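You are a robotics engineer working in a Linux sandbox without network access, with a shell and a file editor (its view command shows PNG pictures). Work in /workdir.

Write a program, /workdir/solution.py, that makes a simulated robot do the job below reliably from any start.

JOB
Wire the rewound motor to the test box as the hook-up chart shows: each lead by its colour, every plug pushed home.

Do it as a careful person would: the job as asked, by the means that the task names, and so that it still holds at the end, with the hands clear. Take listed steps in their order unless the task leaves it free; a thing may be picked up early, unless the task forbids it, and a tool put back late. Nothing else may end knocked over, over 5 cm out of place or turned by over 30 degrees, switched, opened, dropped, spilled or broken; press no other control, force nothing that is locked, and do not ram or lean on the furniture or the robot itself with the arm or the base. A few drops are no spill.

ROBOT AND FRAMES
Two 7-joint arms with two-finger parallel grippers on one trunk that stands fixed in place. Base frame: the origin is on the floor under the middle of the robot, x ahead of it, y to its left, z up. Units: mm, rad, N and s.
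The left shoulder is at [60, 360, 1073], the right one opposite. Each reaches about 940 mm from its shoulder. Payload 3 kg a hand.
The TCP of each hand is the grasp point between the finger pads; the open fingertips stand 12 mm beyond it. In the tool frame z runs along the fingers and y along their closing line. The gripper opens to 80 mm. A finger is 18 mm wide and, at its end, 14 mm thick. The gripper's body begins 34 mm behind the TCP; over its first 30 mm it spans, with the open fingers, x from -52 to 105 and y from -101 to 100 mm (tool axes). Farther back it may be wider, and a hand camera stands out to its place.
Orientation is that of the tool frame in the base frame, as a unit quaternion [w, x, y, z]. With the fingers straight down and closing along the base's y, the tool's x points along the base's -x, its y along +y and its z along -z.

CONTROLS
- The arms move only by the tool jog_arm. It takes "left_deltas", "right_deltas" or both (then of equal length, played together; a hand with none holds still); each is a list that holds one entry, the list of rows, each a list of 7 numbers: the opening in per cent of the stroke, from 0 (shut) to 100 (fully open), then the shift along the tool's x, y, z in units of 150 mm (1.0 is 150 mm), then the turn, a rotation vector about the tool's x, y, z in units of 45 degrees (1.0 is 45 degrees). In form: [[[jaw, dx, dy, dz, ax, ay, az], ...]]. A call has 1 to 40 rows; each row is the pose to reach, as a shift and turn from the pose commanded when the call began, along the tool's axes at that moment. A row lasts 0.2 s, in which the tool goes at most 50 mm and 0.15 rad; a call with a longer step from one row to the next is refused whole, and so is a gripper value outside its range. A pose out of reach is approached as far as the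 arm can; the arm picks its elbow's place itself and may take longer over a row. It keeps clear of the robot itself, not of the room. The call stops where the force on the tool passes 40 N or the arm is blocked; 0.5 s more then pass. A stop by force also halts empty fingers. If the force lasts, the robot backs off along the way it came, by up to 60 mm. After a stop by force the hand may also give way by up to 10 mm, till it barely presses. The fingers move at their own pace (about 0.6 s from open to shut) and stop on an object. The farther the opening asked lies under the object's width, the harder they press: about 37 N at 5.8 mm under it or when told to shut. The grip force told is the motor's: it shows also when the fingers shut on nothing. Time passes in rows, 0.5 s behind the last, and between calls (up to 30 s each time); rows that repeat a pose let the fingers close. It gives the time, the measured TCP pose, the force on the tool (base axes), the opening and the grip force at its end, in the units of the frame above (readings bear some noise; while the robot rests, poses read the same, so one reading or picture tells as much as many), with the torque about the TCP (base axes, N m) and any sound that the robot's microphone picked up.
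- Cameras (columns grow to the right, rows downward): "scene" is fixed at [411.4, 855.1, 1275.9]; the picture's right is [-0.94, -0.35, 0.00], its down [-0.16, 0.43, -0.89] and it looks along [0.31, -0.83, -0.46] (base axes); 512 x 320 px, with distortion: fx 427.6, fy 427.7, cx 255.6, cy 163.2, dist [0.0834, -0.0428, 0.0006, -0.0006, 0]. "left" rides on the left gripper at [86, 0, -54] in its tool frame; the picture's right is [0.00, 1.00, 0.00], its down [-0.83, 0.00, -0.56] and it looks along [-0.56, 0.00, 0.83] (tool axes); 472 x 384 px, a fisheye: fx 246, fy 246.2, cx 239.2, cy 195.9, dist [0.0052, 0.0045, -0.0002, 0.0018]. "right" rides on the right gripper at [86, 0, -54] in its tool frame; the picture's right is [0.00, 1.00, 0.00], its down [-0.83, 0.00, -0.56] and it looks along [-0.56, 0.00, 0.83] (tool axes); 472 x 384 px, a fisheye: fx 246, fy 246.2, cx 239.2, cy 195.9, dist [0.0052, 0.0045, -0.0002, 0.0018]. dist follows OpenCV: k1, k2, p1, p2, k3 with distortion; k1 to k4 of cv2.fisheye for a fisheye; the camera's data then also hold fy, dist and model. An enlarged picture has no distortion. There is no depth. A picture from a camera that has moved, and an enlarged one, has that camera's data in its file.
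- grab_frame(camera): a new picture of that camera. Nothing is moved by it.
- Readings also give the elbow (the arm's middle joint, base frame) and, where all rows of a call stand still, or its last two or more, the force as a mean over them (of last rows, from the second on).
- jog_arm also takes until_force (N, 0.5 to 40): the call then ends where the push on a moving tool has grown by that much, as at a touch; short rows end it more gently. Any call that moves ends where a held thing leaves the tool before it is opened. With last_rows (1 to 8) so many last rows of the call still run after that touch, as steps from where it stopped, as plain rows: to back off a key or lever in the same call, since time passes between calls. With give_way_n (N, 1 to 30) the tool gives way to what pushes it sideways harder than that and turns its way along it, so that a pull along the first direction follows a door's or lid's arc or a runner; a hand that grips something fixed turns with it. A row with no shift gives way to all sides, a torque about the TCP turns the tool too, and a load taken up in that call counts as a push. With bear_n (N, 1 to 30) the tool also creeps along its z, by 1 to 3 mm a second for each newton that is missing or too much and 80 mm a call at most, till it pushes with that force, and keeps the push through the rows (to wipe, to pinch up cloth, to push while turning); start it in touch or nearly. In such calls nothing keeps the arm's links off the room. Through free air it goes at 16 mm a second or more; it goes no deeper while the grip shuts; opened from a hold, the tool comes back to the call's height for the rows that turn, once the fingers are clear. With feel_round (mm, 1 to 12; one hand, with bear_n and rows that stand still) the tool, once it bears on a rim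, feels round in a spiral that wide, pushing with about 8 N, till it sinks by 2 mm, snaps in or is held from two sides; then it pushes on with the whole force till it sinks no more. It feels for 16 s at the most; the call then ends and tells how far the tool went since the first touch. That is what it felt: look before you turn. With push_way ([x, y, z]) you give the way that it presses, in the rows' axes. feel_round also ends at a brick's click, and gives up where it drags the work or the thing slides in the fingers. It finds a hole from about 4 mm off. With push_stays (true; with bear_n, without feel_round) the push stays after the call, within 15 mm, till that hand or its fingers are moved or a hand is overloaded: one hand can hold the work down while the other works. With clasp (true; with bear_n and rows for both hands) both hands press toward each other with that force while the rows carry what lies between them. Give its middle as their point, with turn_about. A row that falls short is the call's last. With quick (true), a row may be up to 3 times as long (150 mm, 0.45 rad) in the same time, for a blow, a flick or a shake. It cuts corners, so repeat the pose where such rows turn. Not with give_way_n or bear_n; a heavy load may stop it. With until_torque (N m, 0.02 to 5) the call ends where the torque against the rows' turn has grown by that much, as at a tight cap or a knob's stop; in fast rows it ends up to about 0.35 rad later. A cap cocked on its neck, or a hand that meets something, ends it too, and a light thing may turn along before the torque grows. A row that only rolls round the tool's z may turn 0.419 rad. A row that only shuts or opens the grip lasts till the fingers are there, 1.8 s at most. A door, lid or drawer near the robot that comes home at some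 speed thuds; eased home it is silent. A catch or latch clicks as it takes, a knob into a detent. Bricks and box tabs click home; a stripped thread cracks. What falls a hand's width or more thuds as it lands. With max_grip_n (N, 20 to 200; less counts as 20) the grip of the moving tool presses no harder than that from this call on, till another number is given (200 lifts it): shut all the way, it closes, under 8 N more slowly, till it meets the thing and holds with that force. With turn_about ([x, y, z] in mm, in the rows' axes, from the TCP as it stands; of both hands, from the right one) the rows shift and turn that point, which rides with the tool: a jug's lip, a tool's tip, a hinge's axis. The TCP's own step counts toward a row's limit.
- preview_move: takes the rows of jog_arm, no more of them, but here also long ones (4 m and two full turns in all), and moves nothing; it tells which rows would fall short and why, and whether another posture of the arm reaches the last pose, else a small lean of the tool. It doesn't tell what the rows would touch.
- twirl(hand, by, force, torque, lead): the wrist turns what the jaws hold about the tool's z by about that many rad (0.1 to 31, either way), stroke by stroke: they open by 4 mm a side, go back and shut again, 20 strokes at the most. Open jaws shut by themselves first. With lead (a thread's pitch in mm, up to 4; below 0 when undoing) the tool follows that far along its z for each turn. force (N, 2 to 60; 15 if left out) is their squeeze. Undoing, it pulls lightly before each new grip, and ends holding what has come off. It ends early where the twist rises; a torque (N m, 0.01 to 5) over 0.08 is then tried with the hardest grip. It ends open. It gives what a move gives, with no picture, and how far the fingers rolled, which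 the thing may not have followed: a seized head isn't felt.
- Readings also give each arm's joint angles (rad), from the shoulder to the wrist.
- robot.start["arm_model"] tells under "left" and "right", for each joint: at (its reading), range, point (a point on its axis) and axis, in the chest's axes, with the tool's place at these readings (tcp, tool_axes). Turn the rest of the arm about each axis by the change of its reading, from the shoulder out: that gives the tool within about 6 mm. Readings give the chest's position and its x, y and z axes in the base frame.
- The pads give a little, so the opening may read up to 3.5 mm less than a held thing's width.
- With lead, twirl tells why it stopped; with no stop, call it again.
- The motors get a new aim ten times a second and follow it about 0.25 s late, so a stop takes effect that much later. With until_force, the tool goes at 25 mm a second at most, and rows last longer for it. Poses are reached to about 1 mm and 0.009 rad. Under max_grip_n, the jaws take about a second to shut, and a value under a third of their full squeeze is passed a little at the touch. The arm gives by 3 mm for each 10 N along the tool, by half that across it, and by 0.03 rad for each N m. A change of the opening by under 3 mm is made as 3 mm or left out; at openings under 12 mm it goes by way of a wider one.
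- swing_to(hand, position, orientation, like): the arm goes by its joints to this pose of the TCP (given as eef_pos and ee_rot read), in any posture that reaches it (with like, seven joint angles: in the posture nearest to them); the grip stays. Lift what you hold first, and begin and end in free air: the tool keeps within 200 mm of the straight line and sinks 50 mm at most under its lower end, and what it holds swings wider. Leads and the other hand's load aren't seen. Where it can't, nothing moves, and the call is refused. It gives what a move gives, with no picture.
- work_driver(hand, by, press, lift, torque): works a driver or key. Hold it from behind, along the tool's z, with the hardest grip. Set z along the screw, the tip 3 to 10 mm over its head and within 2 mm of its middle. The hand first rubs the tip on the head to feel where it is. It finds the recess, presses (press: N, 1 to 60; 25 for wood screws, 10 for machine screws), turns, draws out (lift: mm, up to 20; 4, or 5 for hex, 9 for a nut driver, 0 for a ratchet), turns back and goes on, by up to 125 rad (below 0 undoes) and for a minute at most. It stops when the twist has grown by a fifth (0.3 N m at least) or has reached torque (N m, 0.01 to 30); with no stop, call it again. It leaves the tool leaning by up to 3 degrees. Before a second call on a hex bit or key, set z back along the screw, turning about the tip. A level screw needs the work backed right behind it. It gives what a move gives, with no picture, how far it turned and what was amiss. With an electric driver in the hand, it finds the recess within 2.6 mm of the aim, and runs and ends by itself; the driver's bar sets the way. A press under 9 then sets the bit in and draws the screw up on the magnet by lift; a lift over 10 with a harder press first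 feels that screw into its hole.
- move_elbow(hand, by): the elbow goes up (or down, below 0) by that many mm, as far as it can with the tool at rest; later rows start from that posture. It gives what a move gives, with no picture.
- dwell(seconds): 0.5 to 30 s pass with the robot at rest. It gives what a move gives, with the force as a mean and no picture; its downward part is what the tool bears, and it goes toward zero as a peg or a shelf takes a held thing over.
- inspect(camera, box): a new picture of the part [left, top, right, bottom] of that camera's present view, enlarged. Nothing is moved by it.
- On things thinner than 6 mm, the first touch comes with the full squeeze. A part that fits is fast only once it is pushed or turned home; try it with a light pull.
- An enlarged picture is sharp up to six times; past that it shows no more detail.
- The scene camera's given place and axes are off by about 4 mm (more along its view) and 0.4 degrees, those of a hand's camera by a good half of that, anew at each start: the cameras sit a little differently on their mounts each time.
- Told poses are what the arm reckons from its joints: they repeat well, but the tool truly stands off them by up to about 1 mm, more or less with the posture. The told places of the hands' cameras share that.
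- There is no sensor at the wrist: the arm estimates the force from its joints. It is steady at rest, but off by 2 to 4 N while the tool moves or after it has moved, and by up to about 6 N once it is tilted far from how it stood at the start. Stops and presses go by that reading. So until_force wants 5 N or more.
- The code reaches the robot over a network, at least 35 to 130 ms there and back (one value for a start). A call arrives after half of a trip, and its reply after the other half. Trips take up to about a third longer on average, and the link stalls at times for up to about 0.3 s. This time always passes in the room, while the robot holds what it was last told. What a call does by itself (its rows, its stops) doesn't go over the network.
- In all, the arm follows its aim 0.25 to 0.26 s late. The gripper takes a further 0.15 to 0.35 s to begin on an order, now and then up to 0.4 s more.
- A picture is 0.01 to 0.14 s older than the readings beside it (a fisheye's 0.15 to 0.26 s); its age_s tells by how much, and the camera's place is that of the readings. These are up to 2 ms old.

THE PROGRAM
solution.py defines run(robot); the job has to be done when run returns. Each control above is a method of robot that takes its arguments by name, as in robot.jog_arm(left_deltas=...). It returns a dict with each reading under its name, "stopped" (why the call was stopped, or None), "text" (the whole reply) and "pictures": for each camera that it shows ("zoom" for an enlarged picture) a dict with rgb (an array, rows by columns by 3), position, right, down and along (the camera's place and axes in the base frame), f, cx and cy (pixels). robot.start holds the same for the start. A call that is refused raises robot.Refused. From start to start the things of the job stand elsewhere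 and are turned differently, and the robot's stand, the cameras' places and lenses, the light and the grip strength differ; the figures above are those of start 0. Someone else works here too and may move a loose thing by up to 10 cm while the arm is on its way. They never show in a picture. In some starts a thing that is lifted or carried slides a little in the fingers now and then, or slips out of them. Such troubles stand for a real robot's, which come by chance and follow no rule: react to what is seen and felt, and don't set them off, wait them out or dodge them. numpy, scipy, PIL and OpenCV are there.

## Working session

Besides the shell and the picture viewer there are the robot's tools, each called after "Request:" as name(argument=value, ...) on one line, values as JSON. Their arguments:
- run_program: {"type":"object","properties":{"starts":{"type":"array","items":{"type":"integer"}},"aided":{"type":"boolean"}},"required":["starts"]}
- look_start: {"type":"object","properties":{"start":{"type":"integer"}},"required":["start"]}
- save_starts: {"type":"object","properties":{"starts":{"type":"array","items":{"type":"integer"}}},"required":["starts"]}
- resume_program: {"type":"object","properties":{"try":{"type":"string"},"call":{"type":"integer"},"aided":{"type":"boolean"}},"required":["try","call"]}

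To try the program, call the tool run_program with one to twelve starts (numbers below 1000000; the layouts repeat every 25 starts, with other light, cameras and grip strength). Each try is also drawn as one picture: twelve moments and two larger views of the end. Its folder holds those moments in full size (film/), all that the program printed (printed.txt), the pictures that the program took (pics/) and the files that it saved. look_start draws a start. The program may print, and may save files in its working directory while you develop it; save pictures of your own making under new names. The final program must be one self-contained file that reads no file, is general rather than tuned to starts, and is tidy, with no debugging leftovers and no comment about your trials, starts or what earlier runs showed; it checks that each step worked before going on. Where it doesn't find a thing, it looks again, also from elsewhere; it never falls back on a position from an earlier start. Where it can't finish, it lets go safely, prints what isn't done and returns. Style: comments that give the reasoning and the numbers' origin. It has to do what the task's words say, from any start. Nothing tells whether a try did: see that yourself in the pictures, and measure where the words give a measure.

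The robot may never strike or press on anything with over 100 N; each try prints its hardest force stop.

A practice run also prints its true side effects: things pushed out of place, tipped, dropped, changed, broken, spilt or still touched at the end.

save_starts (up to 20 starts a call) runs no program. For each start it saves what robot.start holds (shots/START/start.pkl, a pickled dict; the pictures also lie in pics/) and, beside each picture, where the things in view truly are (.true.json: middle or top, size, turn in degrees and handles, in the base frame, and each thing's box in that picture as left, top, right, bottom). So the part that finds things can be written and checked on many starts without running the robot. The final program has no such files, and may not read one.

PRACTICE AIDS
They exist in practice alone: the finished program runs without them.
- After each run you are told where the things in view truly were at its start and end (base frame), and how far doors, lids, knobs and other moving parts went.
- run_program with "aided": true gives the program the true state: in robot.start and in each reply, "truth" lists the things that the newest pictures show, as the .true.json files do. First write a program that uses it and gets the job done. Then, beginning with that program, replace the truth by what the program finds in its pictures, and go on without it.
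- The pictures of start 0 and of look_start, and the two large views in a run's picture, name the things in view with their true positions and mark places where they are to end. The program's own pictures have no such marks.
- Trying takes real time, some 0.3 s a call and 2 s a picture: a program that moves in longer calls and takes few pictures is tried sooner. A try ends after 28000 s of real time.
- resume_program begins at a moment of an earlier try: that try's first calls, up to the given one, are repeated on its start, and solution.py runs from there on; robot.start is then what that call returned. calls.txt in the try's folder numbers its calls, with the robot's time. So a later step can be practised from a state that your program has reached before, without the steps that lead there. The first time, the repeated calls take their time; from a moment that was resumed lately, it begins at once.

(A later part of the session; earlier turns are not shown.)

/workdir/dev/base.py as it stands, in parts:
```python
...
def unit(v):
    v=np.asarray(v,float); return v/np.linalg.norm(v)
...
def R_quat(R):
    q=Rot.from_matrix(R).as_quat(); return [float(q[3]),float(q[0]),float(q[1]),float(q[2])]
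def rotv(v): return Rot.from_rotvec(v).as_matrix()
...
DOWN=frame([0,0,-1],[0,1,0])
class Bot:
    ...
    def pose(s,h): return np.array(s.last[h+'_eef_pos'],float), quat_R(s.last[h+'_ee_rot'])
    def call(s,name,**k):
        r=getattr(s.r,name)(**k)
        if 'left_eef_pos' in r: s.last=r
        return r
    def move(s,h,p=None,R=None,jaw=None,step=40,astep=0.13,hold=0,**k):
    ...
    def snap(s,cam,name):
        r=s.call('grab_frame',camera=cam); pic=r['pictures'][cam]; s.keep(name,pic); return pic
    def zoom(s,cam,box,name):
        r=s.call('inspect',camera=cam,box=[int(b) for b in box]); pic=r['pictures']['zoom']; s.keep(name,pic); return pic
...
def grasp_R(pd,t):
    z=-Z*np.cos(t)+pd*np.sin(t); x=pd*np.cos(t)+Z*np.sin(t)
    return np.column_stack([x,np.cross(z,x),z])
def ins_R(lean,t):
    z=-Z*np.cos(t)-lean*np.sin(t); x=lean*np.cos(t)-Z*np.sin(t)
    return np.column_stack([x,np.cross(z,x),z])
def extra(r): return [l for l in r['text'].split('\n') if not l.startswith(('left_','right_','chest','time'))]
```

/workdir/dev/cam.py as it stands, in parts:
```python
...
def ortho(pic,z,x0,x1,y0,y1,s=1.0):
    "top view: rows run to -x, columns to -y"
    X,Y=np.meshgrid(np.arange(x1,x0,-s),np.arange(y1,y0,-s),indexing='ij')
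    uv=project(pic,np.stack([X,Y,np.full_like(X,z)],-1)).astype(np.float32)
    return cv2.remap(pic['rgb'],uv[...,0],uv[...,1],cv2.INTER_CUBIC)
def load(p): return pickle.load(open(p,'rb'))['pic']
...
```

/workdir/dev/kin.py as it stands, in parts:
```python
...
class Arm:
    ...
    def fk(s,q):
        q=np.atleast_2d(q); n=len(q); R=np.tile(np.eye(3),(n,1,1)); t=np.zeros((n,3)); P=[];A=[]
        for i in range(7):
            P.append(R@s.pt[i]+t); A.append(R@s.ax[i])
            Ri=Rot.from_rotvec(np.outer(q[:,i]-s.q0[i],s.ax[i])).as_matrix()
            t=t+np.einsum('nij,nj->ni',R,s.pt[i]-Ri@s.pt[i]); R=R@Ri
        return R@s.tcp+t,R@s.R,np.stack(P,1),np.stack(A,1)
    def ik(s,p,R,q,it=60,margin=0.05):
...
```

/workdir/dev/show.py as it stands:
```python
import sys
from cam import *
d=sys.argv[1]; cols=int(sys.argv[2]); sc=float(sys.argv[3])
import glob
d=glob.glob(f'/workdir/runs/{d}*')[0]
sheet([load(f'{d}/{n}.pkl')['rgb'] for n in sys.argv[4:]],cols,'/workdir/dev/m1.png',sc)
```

Request:
run_program(starts=[0])

```text
start 0: the program ran to its end; ended at 43 s after 42 calls; force stops 0; side effects: none; picture: runs/009_start0/film.png
truly, at the start (base frame, mm): red test lead middle [614.0, 246.0, 722.0]; red plug middle [560.0, 155.0, 726.0], turned -13.0 degrees; red plug middle [602.0, 141.0, 726.0], turned 148.0 degrees; blue test lead middle [604.0, -404.0, 723.0]; blue plug middle [575.0, -303.0, 726.0], turned 173.0 degrees; blue plug middle [619.0, -300.0, 726.0], turned 116.0 degrees; yellow test lead middle [691.0, 324.0, 722.0]; yellow plug middle [655.0, 225.0, 726.0], turned -5.0 degrees; yellow plug middle [698.0, 219.0, 726.0], turned 164.0 degrees; black test lead middle [679.0, -416.0, 723.0]; black plug middle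 [665.0, -311.0, 726.0], turned 165.0 degrees; black plug middle [709.0, -315.0, 726.0], turned 5.0 degrees; green test lead middle [799.0, 270.0, 722.0]; green plug middle [795.0, 165.0, 726.0], turned 15.0 degrees; green plug middle [838.0, 172.0, 726.0], turned -176.0 degrees; white test lead middle [757.0, -358.0, 723.0]
truly, at the end (base frame, mm): red test lead middle [614.0, 246.0, 722.0]; red plug middle [560.0, 155.0, 726.0], turned -13.0 degrees; red plug middle [602.0, 141.0, 726.0], turned 148.0 degrees; blue test lead middle [604.0, -404.0, 723.0]; blue plug middle [575.0, -303.0, 726.0], turned 173.0 degrees; blue plug middle [619.0, -300.0, 726.0], turned 116.0 degrees; yellow test lead middle [691.0, 324.0, 722.0]; yellow plug middle [655.0, 225.0, 726.0], turned -5.0 degrees; yellow plug middle [698.0, 219.0, 726.0], turned 164.0 degrees; black test lead middle [679.0, -416.0, 723.0]; black plug middle [665.0, -311.0, 726.0], turned 165.0 degrees; black plug middle [709.0, -315.0, 726.0], turned 5.0 degrees; green test lead middle [799.0, 270.0, 722.0]; green plug middle [795.0, 165.0, 726.0], turned 15.0 degrees; green plug middle [838.0, 172.0, 726.0], turned -176.0 degrees; white test lead middle [757.0, -358.0, 723.0]
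ow 1, 2, 3, 4, 14, 15, 16 (row 1: joint 2, 7 at its end (1 is at the shoulder); short by 9.0 mm and 0.052 rad; another posture of the arm reaches the last pose)
left -30 70 0 left hand would fall short: row 1, 2, 3, 4, 5, 6, 7, 8, 9, 10, 11, 12, 13, 14, 15, 16 (row 1: joint 2, 7 at its end (1 is at the shoulder); short by 13.0 mm and 0.07 rad; another posture of the arm reaches the last pose)
left -190 90 0 left hand would fall short: row 1, 2, 3, 4, 5, 6, 7, 8, 9, 10, 11, 12, 13, 14, 15, 16 (row 1: joint 2, 7 at its end (1 is at the shoulder); short by 19.0 mm and 0.07 rad; another posture of the arm reaches the last pose)
left -190 80 0 left hand would fall short: row 1, 2, 3, 4, 5, 6, 7, 8, 9, 10, 11, 12, 13, 14, 15, 16 (row 1: joint 2, 7 at its end (1 is at the shoulder); short by 22.0 mm and 0.087 rad; another posture of the arm reaches the last pose)
left -190 80 15 left hand would fall short: row 1, 2, 3, 4, 5, 6, 7, 8, 9, 10, 11, 12, 13, 14, 15, 16 (row 1: joint 2, 7 at its end (1 is at the shoulder); short by 19.0 mm and 0.052 rad; another posture of the arm reaches the last pose)
left -190 70 0 left hand would fall short: row 1, 2, 3, 4, 5, 6, 7, 8, 9, 10, 11, 12, 13, 14, 15, 16 (row 1: joint 2, 7 at its end (1 is at the shoulder); short by 22.0 mm and 0.07 rad; another posture of the arm reaches the last pose)
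[614.9 193.7 897.8] [ 0.15 -0.05 -0.99] [1.6, 1.478, -1.576, 2.114, 1.606, 1.419, 2.072] [133.0, 43.0, 1101.9] None
[614.8 190.7 898.9] [ 0.15 -0.05 -0.99] [1.604, 1.403, -1.546, 2.11, 1.555, 1.354, 2.077] [132.0, 46.0, 1124.1] None
right [0.031, 0.342, 0.251, 2.1, -0.131, 0.709, -2.777] [5.585, -1.396]
right -230 90 0 every row is in reach
right -230 80 0 every row is in reach
right -230 80 15 right hand would fall short: row 12, 13, 14, 15, 16 (row 12: joint 5 at its end (1 is at the shoulder); short by 3.0 mm and 0.035 rad; another posture of the arm reaches the last pose)
right -230 70 0 every row is in reach
right -80 90 0 every row is in reach
right -80 80 0 every row is in reach
right -80 80 15 every row is in reach
right -80 70 0 every row is in reach
right 80 90 0 every row is in reach
right 80 80 0 every row is in reach
right 80 80 15 every row is in reach
right 80 70 0 every row is in reach
[ 639.6 -229.6  829.6] [ 1.    0.   -0.09] [0.319, 0.574, -0.003, 2.36, -2.817, 1.288, -0.061] [288.9, -284.9, 1293.0] None
[639.7  79.8 830.6] [ 1.    0.   -0.09] [0.6, 0.864, 0.241, 1.787, -2.332, 1.25, -0.487] [290.0, -179.0, 1217.0] None
```

```bash
cd /workdir/dev; python3 - <<'E'
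from cam import *
pic=load('../runs/008_start0/g4.pkl')
im=ortho(pic,726,630,720,-300,-240,0.5).astype(float)
m=(im[...,2]>1.5*im[...,0]).astype(np.uint8)
m=cv2.morphologyEx(m,cv2.MORPH_OPEN,cv2.getStructuringElement(cv2.MORPH_ELLIPSE,(17,17)))
i,j=np.nonzero(m); P=np.c_[720-i*.5,-240-j*.5]; print(P.mean(0),np.linalg.eigh(np.cov(P.T)))
E
cd ..; tail -1 runs/008_start0/calls.txt; cat dev/base.py > solution.py; cat >> solution.py <<'E'
def run(robot):
    b=Bot(robot); F=np.diag([-1,-1,1.])
    b.move('left',[500,400,1000],DOWN)
    pd=unit([-1,-0.27,0]); c=np.array([670,-271,726.]); tip=c+28*pd
    R=grasp_R(pd,0)@F
    g=tip-37*pd; g[2]=731
    b.move('right',[620,-270,900],DOWN@rotv([0,0,-1.6]),jaw=28)
    b.move('right',g+[0,0,120],R)
    b.snap('right','g0')
    b.move('right',g+[0,0,12],R)
    b.move('right',g+[0,0,8],R)
    b.move('right',g,R,step=3,until_force=6)
    b.move('right',jaw=0,hold=5)
    p,Rr=b.pose('right'); tipT=Rr.T@(tip-p); axT=Rr.T@pd; print('tip in tool',tipT,axT)
    b.move('right',g+[0,0,100],R)
    b.zoom('right',[190,220,290,340],'g1')
    Ri=ins_R(unit([-1,0,0]),np.radians(90))@F
    S=np.array([646.2,10.6,760])
    b.move('right',np.array([630,-150,880]),ins_R(unit([-1,0,0]),np.radians(45))@F)
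    b.move('right',S+[0,-80,60]-Ri@tipT,Ri)
    b.move('right',S+[0,0,40]-Ri@tipT,Ri)
    print(b.last['right_joint angles'])
    b.zoom('right',[190,200,290,320],'g2')
    b.snap('right','g3')
    b.move('right',S+[0,0,15]-Ri@tipT,Ri)
    b.zoom('right',[190,200,290,320],'g4')
    b.move('right',S+[0,0,4]-Ri@tipT,Ri)
    b.zoom('right',[190,200,290,320],'g5')
E
```

```text
[ 673.31 -272.61] EighResult(eigenvalues=array([12.56, 92.48]), eigenvectors=array([[ 0.28, -0.96],
       [-0.96, -0.28]]))
54 62.7 s grab_frame
```

Request:
resume_program(try="runs/008_start0", call=54)

```text
start 0: the program ran to its end; ended at 87 s after 19 calls; force stops 0; side effects: test blue lead a is still touched; picture: runs/010_start0/film.png
truly, at the start (base frame, mm): red test lead middle [614.0, 246.0, 722.0]; red plug middle [560.0, 155.0, 726.0], turned -13.0 degrees; red plug middle [602.0, 141.0, 726.0], turned 148.0 degrees; blue test lead middle [604.0, -404.0, 723.0]; blue plug middle [575.0, -303.0, 726.0], turned 173.0 degrees; blue plug middle [619.0, -300.0, 726.0], turned 116.0 degrees; yellow test lead middle [691.0, 324.0, 722.0]; yellow plug middle [655.0, 225.0, 726.0], turned -5.0 degrees; yellow plug middle [698.0, 219.0, 726.0], turned 164.0 degrees; black test lead middle [679.0, -416.0, 723.0]; black plug middle [665.0, -311.0, 726.0], turned 165.0 degrees; black plug middle [709.0, -315.0, 726.0], turned 5.0 degrees; green test lead middle [799.0, 270.0, 722.0]; green plug middle [795.0, 165.0, 726.0], turned 15.0 degrees; green plug middle [838.0, 172.0, 726.0], turned -176.0 degrees; white test lead middle [757.0, -358.0, 723.0]
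truly, at the end (base frame, mm): red test lead middle [614.0, 246.0, 722.0]; red plug middle [560.0, 155.0, 726.0], turned -13.0 degrees; red plug middle [602.0, 141.0, 726.0], turned 148.0 degrees; blue test lead middle [699.0, -91.0, 867.0]; blue plug middle [645.0, 8.0, 826.0], turned 62.0 degrees; blue plug middle [762.0, -150.0, 772.0], turned 4.0 degrees; yellow test lead middle [691.0, 324.0, 722.0]; yellow plug middle [655.0, 225.0, 726.0], turned -5.0 degrees; yellow plug middle [698.0, 219.0, 726.0], turned 164.0 degrees; black test lead middle [679.0, -416.0, 723.0]; black plug middle [665.0, -311.0, 726.0], turned 165.0 degrees; black plug middle [709.0, -315.0, 726.0], turned 5.0 degrees; green test lead middle [799.0, 270.0, 722.0]; green plug middle [795.0, 165.0, 726.0], turned 15.0 degrees; green plug middle [838.0, 172.0, 726.0], turned -176.0 degrees; white test lead middle [757.0, -358.0, 723.0]
move left [498.9 399.4 998.2] err [-1.1 -0.6 -1.8] 0.004 F [1.0, 0.4, -0.8] w 79.9 0.0 None
move right [ 619.7 -269.3  900.3] err [-0.3  0.7  0.3] 0.006 F [1.1, 0.4, -0.8] w 22.7 0.1 None
move right [ 679.5 -268.9  850.5] err [ 0.81 -0.25 -0.5 ] 0.005 F [1.2, -0.9, 0.9] w 22.7 0.0 None
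move right [ 678.6 -268.7  743.5] err [-0.09 -0.05  0.5 ] 0.003 F [1.3, 0.0, 0.4] w 22.7 0.1 None
move right [ 678.1 -268.9  738.9] err [-0.59 -0.25 -0.1 ] 0.008 F [0.2, 0.2, 0.8] w 22.7 0.1 None
move right [ 678.8 -268.4  733.6] err [0.11 0.25 2.6 ] 0.003 F [0.5, -0.2, 0.6] w 22.7 0.1 stopped in row 3 (right hand): the force on the tool changed by as much as was asked; the commanded pose now lies on the row's line, as far along as the tool got
move right [ 678.9 -268.4  733.6] err [0.1 0.  0. ] 0.0 F [0.7, -0.2, 0.3] w 11.3 36.9 None
tip in tool [-37.28   0.13   7.54] [-1. -0. -0.]
move right [ 678.4 -268.8  830.5] err [-0.29 -0.15 -0.5 ] 0.007 F [1.5, 0.2, -0.5] w 11.3 36.9 None
move right [ 630.4 -149.6  879.7] err [ 0.4  0.4 -0.3] 0.008 F [1.0, 0.9, -1.6] w 11.3 36.9 None
move right [ 632.8 -126.2  874.7] err [ -5.86 -56.93  17.42] 0.568 F [0.9, 0.5, -2.1] w 11.3 37.4 None
move right [639.1   9.2 838.4] err [ 0.44 -1.53  1.12] 0.018 F [1.4, 0.4, -2.5] w 11.3 37.6 None
[1.628, 1.724, -0.979, 1.628, 1.583, -0.565, -2.971]
move right [638.8   9.5 838.7] err [ 0.14 -1.23 26.42] 0.018 F [0.7, 0.6, -2.3] w 11.3 37.5 None
move right [638.9   9.3 835.7] err [ 0.24 -1.43 34.42] 0.018 F [1.2, 1.1, -2.4] w 11.3 36.3 None
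```

```bash
cd /workdir/dev; python3 show.py 010 3 0.9 g0 g1 g2 g3 g4 g5
```

```text
(no output)
```

View /workdir/dev/m1.png

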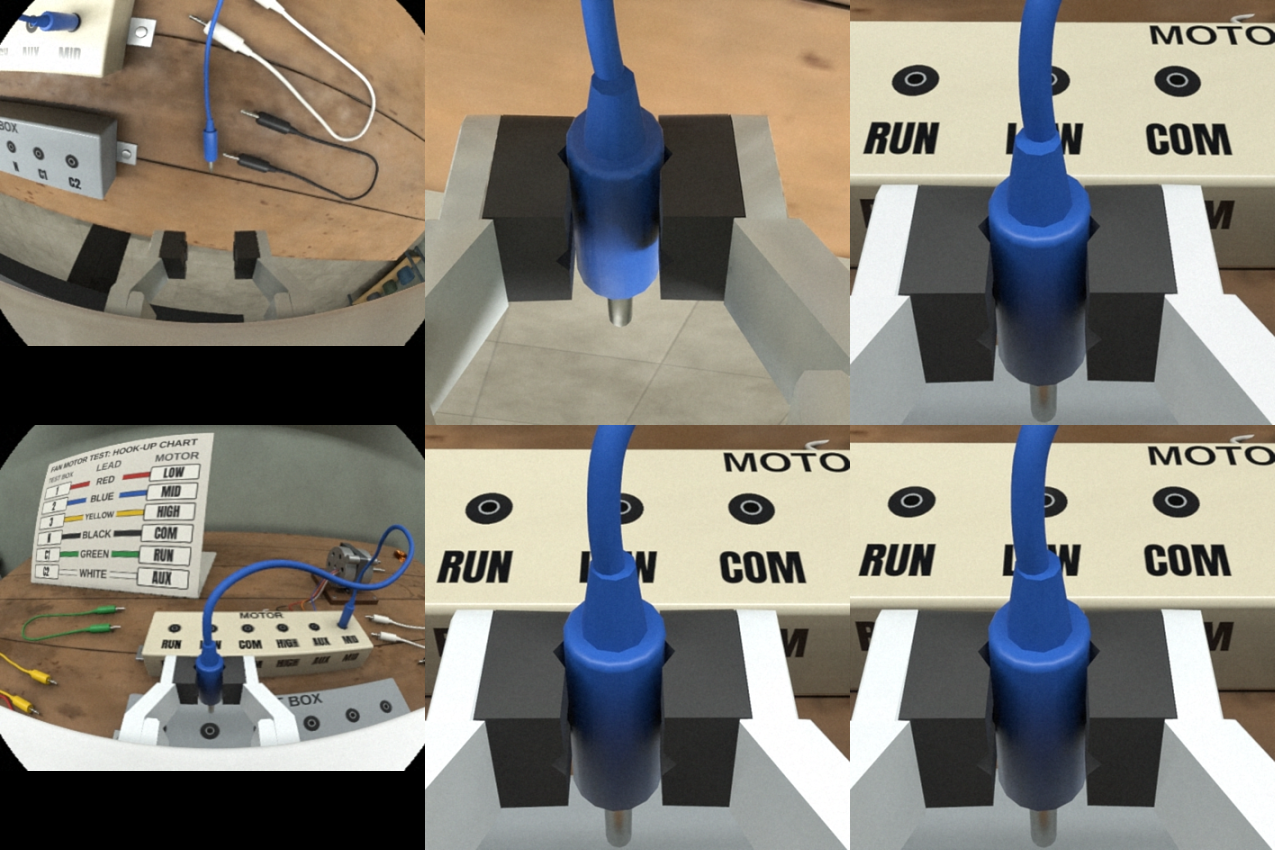

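```bash
cd /workdir; cat runs/010_start0/calls.txt | tail -19 | tr '\n' ';'; (cat dev/base.py; tail -n +3 dev/kin.py) > solution.py; python3 - >> solution.py <<'E'
import pickle
st=pickle.load(open('/workdir/shots/0/start.pkl','rb'))
print('ST=',{k:st[k] for k in('arm_model','chest position')})
E
cat >> solution.py <<'E'
def run(robot):
    b=Bot(robot); F=np.diag([-1,-1,1.]); h='right'; b.jaw[h]=0
    print(robot.start.keys())
    a=Arm(ST,h)
    tipT=np.array([-37.28,0.13,7.54])
    Ri=ins_R(unit([-1,0,0]),np.radians(90))@F
    S=np.array([646.2,10.6,760])
    q0=np.array(b.last['right_joint angles']); p0,R0=b.pose(h); print(q0,a.fk(q0)[0],p0)
    p1=S+[0,0,50]-Ri@tipT
    q1,e=a.ik(p1,Ri,[1.0,1.0,-0.3,1.8,-2.15,1.1,-0.2]); q1=q1[0]; print(q1,e)
    for i in range(1,4):
        s=i/3; q=q0+(q1-q0)*s; p,R=a.fk(q)[:2]; want=p0+(p1-p0)*s+Z*60*np.sin(np.pi*s)
        print('lin',p[0],want)
        q=a.ik(want,R[0],q)[0][0]
        r=b.call('swing_to',hand=h,position=list(map(float,want)),orientation=R_quat(R[0]),like=list(map(float,q)))
        print(r['time_s'],q,r['right_joint angles'],b.pose(h)[0],extra(r))
    b.zoom('right',[190,240,290,350],'g0')
    def tip():
        p,Rr=b.pose(h); return p+Rr@tipT-S
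    b.verbose=False
    for k,d in enumerate((30,15,8,4)):
        r=b.move(h,S+[0,0,d]-Ri@tipT,Ri); print(tip(),r['right_joint angles'],r['right_force'])
        b.zoom('right',[190,240,290,350],f'g{k+1}')
    b.snap('right','g5')
E
```

```text
55 66.5 s jog_arm;56 69.6 s jog_arm;57 73.0 s jog_arm;58 73.1 s grab_frame;59 74.2 s jog_arm;60 75.0 s jog_arm;61 76.4 s jog_arm;62 78.4 s jog_arm;63 79.5 s jog_arm;64 79.6 s inspect;65 81.8 s jog_arm;66 83.0 s jog_arm;67 85.1 s jog_arm;68 85.1 s inspect;69 85.2 s grab_frame;70 86.0 s jog_arm;71 86.0 s inspect;72 86.8 s jog_arm;73 86.9 s inspect;
```

Request:
resume_program(try="runs/010_start0", call=64)

```text
start 0: the program ran to its end; ended at 90 s after 13 calls; force stops 0; side effects: test blue lead a is still touched; picture: runs/011_start0/film.png
truly, at the start (base frame, mm): red test lead middle [614.0, 246.0, 722.0]; red plug middle [560.0, 155.0, 726.0], turned -13.0 degrees; red plug middle [602.0, 141.0, 726.0], turned 148.0 degrees; blue test lead middle [604.0, -404.0, 723.0]; blue plug middle [575.0, -303.0, 726.0], turned 173.0 degrees; blue plug middle [619.0, -300.0, 726.0], turned 116.0 degrees; yellow test lead middle [691.0, 324.0, 722.0]; yellow plug middle [655.0, 225.0, 726.0], turned -5.0 degrees; yellow plug middle [698.0, 219.0, 726.0], turned 164.0 degrees; black test lead middle [679.0, -416.0, 723.0]; black plug middle [665.0, -311.0, 726.0], turned 165.0 degrees; black plug middle [709.0, -315.0, 726.0], turned 5.0 degrees; green test lead middle [799.0, 270.0, 722.0]; green plug middle [795.0, 165.0, 726.0], turned 15.0 degrees; green plug middle [838.0, 172.0, 726.0], turned -176.0 degrees; white test lead middle [757.0, -358.0, 723.0]
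truly, at the end (base frame, mm): red test lead middle [614.0, 246.0, 722.0]; red plug middle [560.0, 155.0, 726.0], turned -13.0 degrees; red plug middle [602.0, 141.0, 726.0], turned 148.0 degrees; blue test lead middle [701.0, -81.0, 855.0]; blue plug middle [645.0, 10.0, 791.0], turned 59.0 degrees; blue plug middle [762.0, -150.0, 772.0], turned 4.0 degrees; yellow test lead middle [691.0, 324.0, 722.0]; yellow plug middle [655.0, 225.0, 726.0], turned -5.0 degrees; yellow plug middle [698.0, 219.0, 726.0], turned 164.0 degrees; black test lead middle [679.0, -416.0, 723.0]; black plug middle [665.0, -311.0, 726.0], turned 165.0 degrees; black plug middle [709.0, -315.0, 726.0], turned 5.0 degrees; green test lead middle [799.0, 270.0, 722.0]; green plug middle [795.0, 165.0, 726.0], turned 15.0 degrees; green plug middle [838.0, 172.0, 726.0], turned -176.0 degrees; white test lead middle [757.0, -358.0, 723.0]
dict_keys(['stopped', 'text', 'time_s', 'left_eef_pos', 'left_ee_rot', 'left_force', 'left_wrist_torque', 'left_grip_width', 'left_gripper_force', 'left_joint angles', 'left_elbow', 'right_eef_pos', 'right_ee_rot', 'right_force', 'right_wrist_torque', 'right_grip_width', 'right_gripper_force', 'right_joint angles', 'right_elbow', 'chest position', 'chest axes', '3.35 times; it has an f, cx and cy of its own', 'pictures', 'arm_model'])
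[-0.05  0.58  0.2   1.92 -0.17  0.66 -3.15] [[ 678.47 -268.89  830.54]] [ 678.3 -268.9  830.5]
[ 1.07  0.79 -0.34  1.95 -2.22  1.12 -0.18] [0.]
lin [ 638.47 -222.89  785.86] [ 665.09 -175.69  888.05]
81.6 [ 0.35  0.55  0.09  1.8  -0.73  1.03 -2.3 ] [0.358, 0.55, 0.075, 1.799, -0.721, 1.03, -2.309] [ 664.9 -176.2  887.9] []
lin [ 650.33 -153.08  800.57] [651.87 -82.48 893.65]
83.6 [ 0.75  0.59 -0.1   1.88 -1.38  1.07 -1.38] [0.745, 0.595, -0.093, 1.876, -1.386, 1.082, -1.379] [651.7 -82.  893.7] []
lin [638.66  10.73 847.28] [638.66  10.73 847.28]
86.0 [ 1.07  0.79 -0.34  1.95 -2.22  1.12 -0.18] [1.061, 0.791, -0.33, 1.951, -2.231, 1.122, -0.183] [638.9  10.5 846.9] []
[-0.66  0.93 30.82] [1.054, 0.838, -0.314, 1.923, -2.211, 1.136, -0.168] [2.0, 0.7, -1.5]
[-0.16 -1.07 14.62] [1.049, 0.878, -0.311, 1.904, -2.22, 1.147, -0.154] [1.4, 1.1, -1.9]
[0.24 0.69 8.42] [1.045, 0.895, -0.305, 1.888, -2.215, 1.15, -0.15] [2.3, 0.8, -2.4]
[ 0.49 -0.81  3.41] [1.042, 0.906, -0.302, 1.881, -2.208, 1.152, -0.147] [1.4, 0.1, -2.3]
```

```bash
cd /workdir/dev; python3 show.py 011 3 0.8 g0 g1 g2 g3 g4 g5
```

```text
(no output)
```

View /workdir/dev/m1.png

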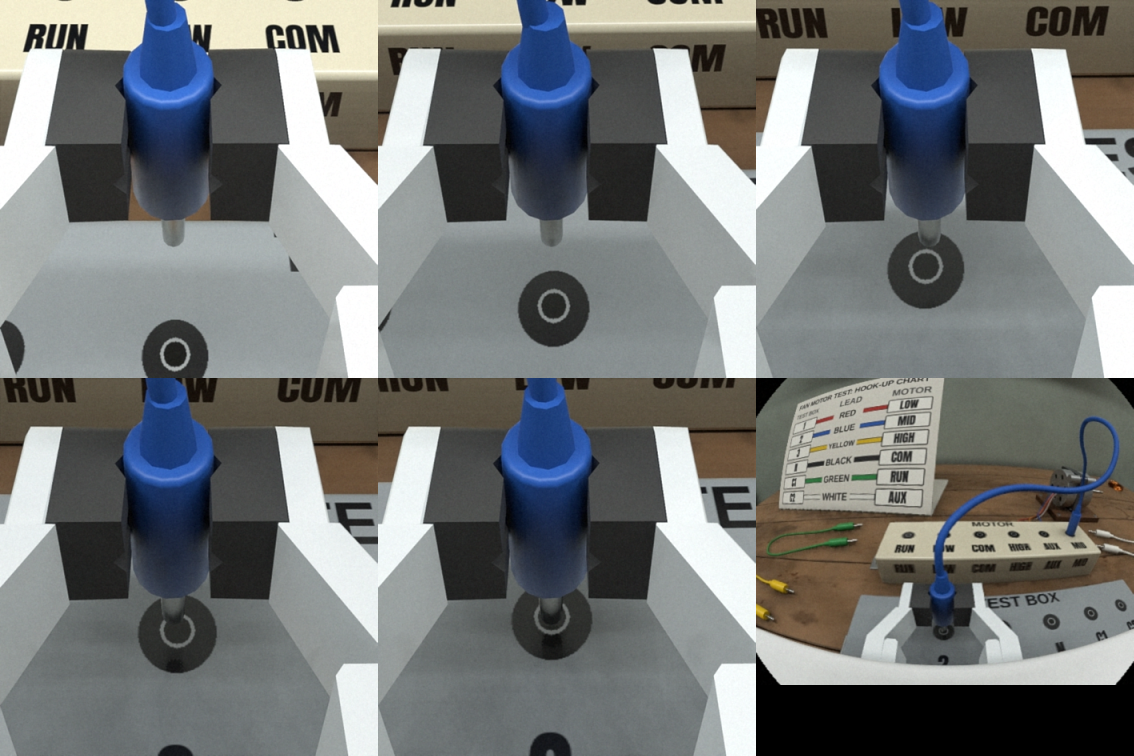

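```bash
cd /workdir; cat runs/011_start0/calls.txt | tail -13 | tr '\n' ';'; cat dev/base.py > solution.py; cat >> solution.py <<'E'
def run(robot):
    b=Bot(robot); F=np.diag([-1,-1,1.]); h='right'; b.jaw[h]=0
    tipT=np.array([-37.28,0.13,7.54])
    Ri=ins_R(unit([-1,0,0]),np.radians(90))@F
    S=np.array([646.2,10.6,760])
    cmd=np.array([0,0,50.])
    def tip():
        p,Rr=b.pose(h); return p+Rr@tipT-S
    def go(t,n=1,hold=0,**k):
        nonlocal cmd
        d=Ri.T@(np.array(t,float)-cmd); cmd=np.array(t,float)
        rows=[[0]+list(map(float,d*i/n/150))+[0,0,0] for i in range(1,n+1)]; rows+=[rows[-1]]*hold
        r=b.call('jog_arm',right_deltas=[rows],**k)
        print(t,n,hold,'e',tip()-cmd,r['right_force'],r['time_s'],extra(r)[1:],r['stopped'])
        return r
    print(tip()-cmd)
    for z in (40,30,25,20,16,12): go([0,0,z])
    go([0,0,12],hold=8)
    go([0,0,40]);go([0,0,40],hold=4)
    for z in (30,25,20,16,12): go([0,0,z],n=4,hold=3)
    for y in (.3,.6,.9,1.5,1.2,.9,.6,0): go([0,y,12],hold=1)
    for x in (.3,.6,.9,1.5,1.2,.9,.6,0): go([x,0,12],hold=1)
    go([0.5,0,6],n=3);go([0.5,0,3],n=3);go([0.5,0,0],n=3);go([0.5,0,-3],n=3);go([0.5,0,-6],n=3);go([0.5,0,-9],n=3)
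    b.zoom('right',[190,240,290,350],'g0')
    if tip()[2]<-3:
        r=go([0.5,0,-9],hold=20,bear_n=28,push_way=list(map(float,Ri.T@-Z))); print(r['text'])
        r=b.call('dwell',seconds=1); print(tip(),r['right_force'])
        b.zoom('right',[190,240,290,350],'g1')
E
```

```text
65 81.6 s swing_to;66 83.6 s swing_to;67 86.0 s swing_to;68 86.1 s inspect;69 86.9 s jog_arm;70 86.9 s inspect;71 87.7 s jog_arm;72 87.8 s inspect;73 88.5 s jog_arm;74 88.6 s inspect;75 89.4 s jog_arm;76 89.4 s inspect;77 89.5 s grab_frame;
```

Request:
resume_program(try="runs/011_start0", call=68)

```text
start 0: the program ran to its end; ended at 134 s after 40 calls; force stops 0; side effects: test blue lead a is still touched; picture: runs/012_start0/film.png
truly, at the start (base frame, mm): red test lead middle [614.0, 246.0, 722.0]; red plug middle [560.0, 155.0, 726.0], turned -13.0 degrees; red plug middle [602.0, 141.0, 726.0], turned 148.0 degrees; blue test lead middle [604.0, -404.0, 723.0]; blue plug middle [575.0, -303.0, 726.0], turned 173.0 degrees; blue plug middle [619.0, -300.0, 726.0], turned 116.0 degrees; yellow test lead middle [691.0, 324.0, 722.0]; yellow plug middle [655.0, 225.0, 726.0], turned -5.0 degrees; yellow plug middle [698.0, 219.0, 726.0], turned 164.0 degrees; black test lead middle [679.0, -416.0, 723.0]; black plug middle [665.0, -311.0, 726.0], turned 165.0 degrees; black plug middle [709.0, -315.0, 726.0], turned 5.0 degrees; green test lead middle [799.0, 270.0, 722.0]; green plug middle [795.0, 165.0, 726.0], turned 15.0 degrees; green plug middle [838.0, 172.0, 726.0], turned -176.0 degrees; white test lead middle [757.0, -358.0, 723.0]
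truly, at the end (base frame, mm): red test lead middle [614.0, 246.0, 722.0]; red plug middle [560.0, 155.0, 726.0], turned -13.0 degrees; red plug middle [602.0, 141.0, 726.0], turned 148.0 degrees; blue test lead middle [698.0, -79.0, 844.0]; blue plug middle [647.0, 10.0, 772.0], turned 60.0 degrees; blue plug middle [762.0, -150.0, 772.0], turned 4.0 degrees; yellow test lead middle [691.0, 324.0, 722.0]; yellow plug middle [655.0, 225.0, 726.0], turned -5.0 degrees; yellow plug middle [698.0, 219.0, 726.0], turned 164.0 degrees; black test lead middle [679.0, -416.0, 723.0]; black plug middle [665.0, -311.0, 726.0], turned 165.0 degrees; black plug middle [709.0, -315.0, 726.0], turned 5.0 degrees; green test lead middle [799.0, 270.0, 722.0]; green plug middle [795.0, 165.0, 726.0], turned 15.0 degrees; green plug middle [838.0, 172.0, 726.0], turned -176.0 degrees; white test lead middle [757.0, -358.0, 723.0]
2.2, -2.5] 106.2 [] None
[0, 0.6, 12] 1 1 e [ 0.09 -0.81  0.03] [1.7, 2.2, -2.6] 107.1 [] None
[0, 0.9, 12] 1 1 e [-0.51 -0.31 -0.07] [1.7, 1.5, -2.1] 108.1 [] None
[0, 1.5, 12] 1 1 e [-0.51 -0.91 -0.07] [1.8, 1.4, -2.1] 109.0 [] None
[0, 1.2, 12] 1 1 e [-0.45 -0.78 -0.06] [1.7, 1.5, -2.1] 110.0 [] None
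[0, 0.9, 12] 1 1 e [-0.45 -0.38 -0.06] [1.9, 1.5, -2.1] 111.0 [] None
[0, 0.6, 12] 1 1 e [-0.51 -0.01 -0.07] [1.7, 1.5, -2.1] 111.9 [] None
[0, 0, 12] 1 1 e [ 0.09 -0.11  0.03] [1.9, 1.0, -3.2] 112.9 [] None
[0.3, 0, 12] 1 1 e [-0.15 -0.11  0.04] [1.8, 1.1, -2.7] 113.9 [] None
[0.6, 0, 12] 1 1 e [ 0.39 -0.01 -0.07] [1.5, 1.6, -2.2] 114.8 [] None
[0.9, 0, 12] 1 1 e [-0.01  0.09 -0.07] [1.4, 1.6, -2.4] 115.8 [] None
[1.5, 0, 12] 1 1 e [-0.55 -0.08 -0.16] [1.6, 1.7, -2.2] 116.7 [] None
[1.2, 0, 12] 1 1 e [-0.25  0.09 -0.06] [1.4, 1.8, -2.2] 117.7 [] None
[0.9, 0, 12] 1 1 e [ 0.05  0.09 -0.06] [1.5, 1.9, -2.5] 118.7 [] None
[0.6, 0, 12] 1 1 e [ 0.29 -0.01 -0.07] [1.4, 1.9, -2.3] 119.6 [] None
[0, 0, 12] 1 1 e [-0.05 -0.38 -0.16] [2.2, 1.2, -2.9] 120.6 [] None
[0.5, 0, 6] 3 0 e [-0.21 -0.21 -0.47] [1.4, 2.3, -2.8] 121.7 [] None
[0.5, 0, 3] 3 0 e [-0.31 -0.01  0.13] [1.3, 1.8, -2.4] 122.9 [] None
[0.5, 0, 0] 3 0 e [-0.21 -0.31 -0.07] [2.1, 1.6, -2.6] 124.1 [] None
[0.5, 0, -3] 3 0 e [ 1.   -0.01  1.55] [2.8, 1.4, 0.6] 125.2 [] None
[0.5, 0, -6] 3 0 e [1.35 0.09 1.86] [3.7, 0.4, 2.0] 126.4 [] None
[0.5, 0, -9] 3 0 e [ 1.65 -0.27  1.46] [2.1, 1.6, 2.7] 127.5 [] None
[0.5, 0, -9] 1 20 e [ 3.08  0.15 -7.62] [-3.9, -4.1, 28.5] 132.4 ['heard: snap'] None
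time_s: 132.4
left_eef_pos: [498.0, 399.4, 999.4]
left_ee_rot: [-0.001, -0.001, 1.0, -0.002]
left_force: [-0.8, 0.3, 0.7]
left_mean force: [-0.63, 0.17, 0.64]
left_wrist_torque: [0.04, -0.04, -0.07]
left_grip_width: 79.9
left_gripper_force: 0.1
left_joint angles: [-0.159, -0.222, 0.068, 2.519, 0.024, 0.846, -0.106]
left_elbow: [71.9, 356.1, 1399.0]
right_eef_pos: [641.5, 10.8, 780.5]
right_ee_rot: [0.0, 0.7, -0.002, 0.714]
right_force: [-3.9, -4.1, 28.5]
right_mean force: [-2.85, -3.54, 24.76]
right_wrist_torque: [0.08, -0.22, -0.51]
right_grip_width: 11.2
right_gripper_force: 37.2
right_joint angles: [1.031, 0.974, -0.29, 1.833, -2.204, 1.185, -0.129]
right_elbow: [237.1, -110.0, 1185.1]
right joints allow a turn about the tool's z of: [2.618, -3.665]
chest position: [-0.8, -0.2, 1073.1]
chest axes: [[1.0, 0.0, 0.0008], [0.0, 1.0, 0.0001], [-0.0008, -0.0001, 1.0]]
heard: snap
[  3.58   0.15 -16.72] [-3.8, -4.2, 28.0]
```

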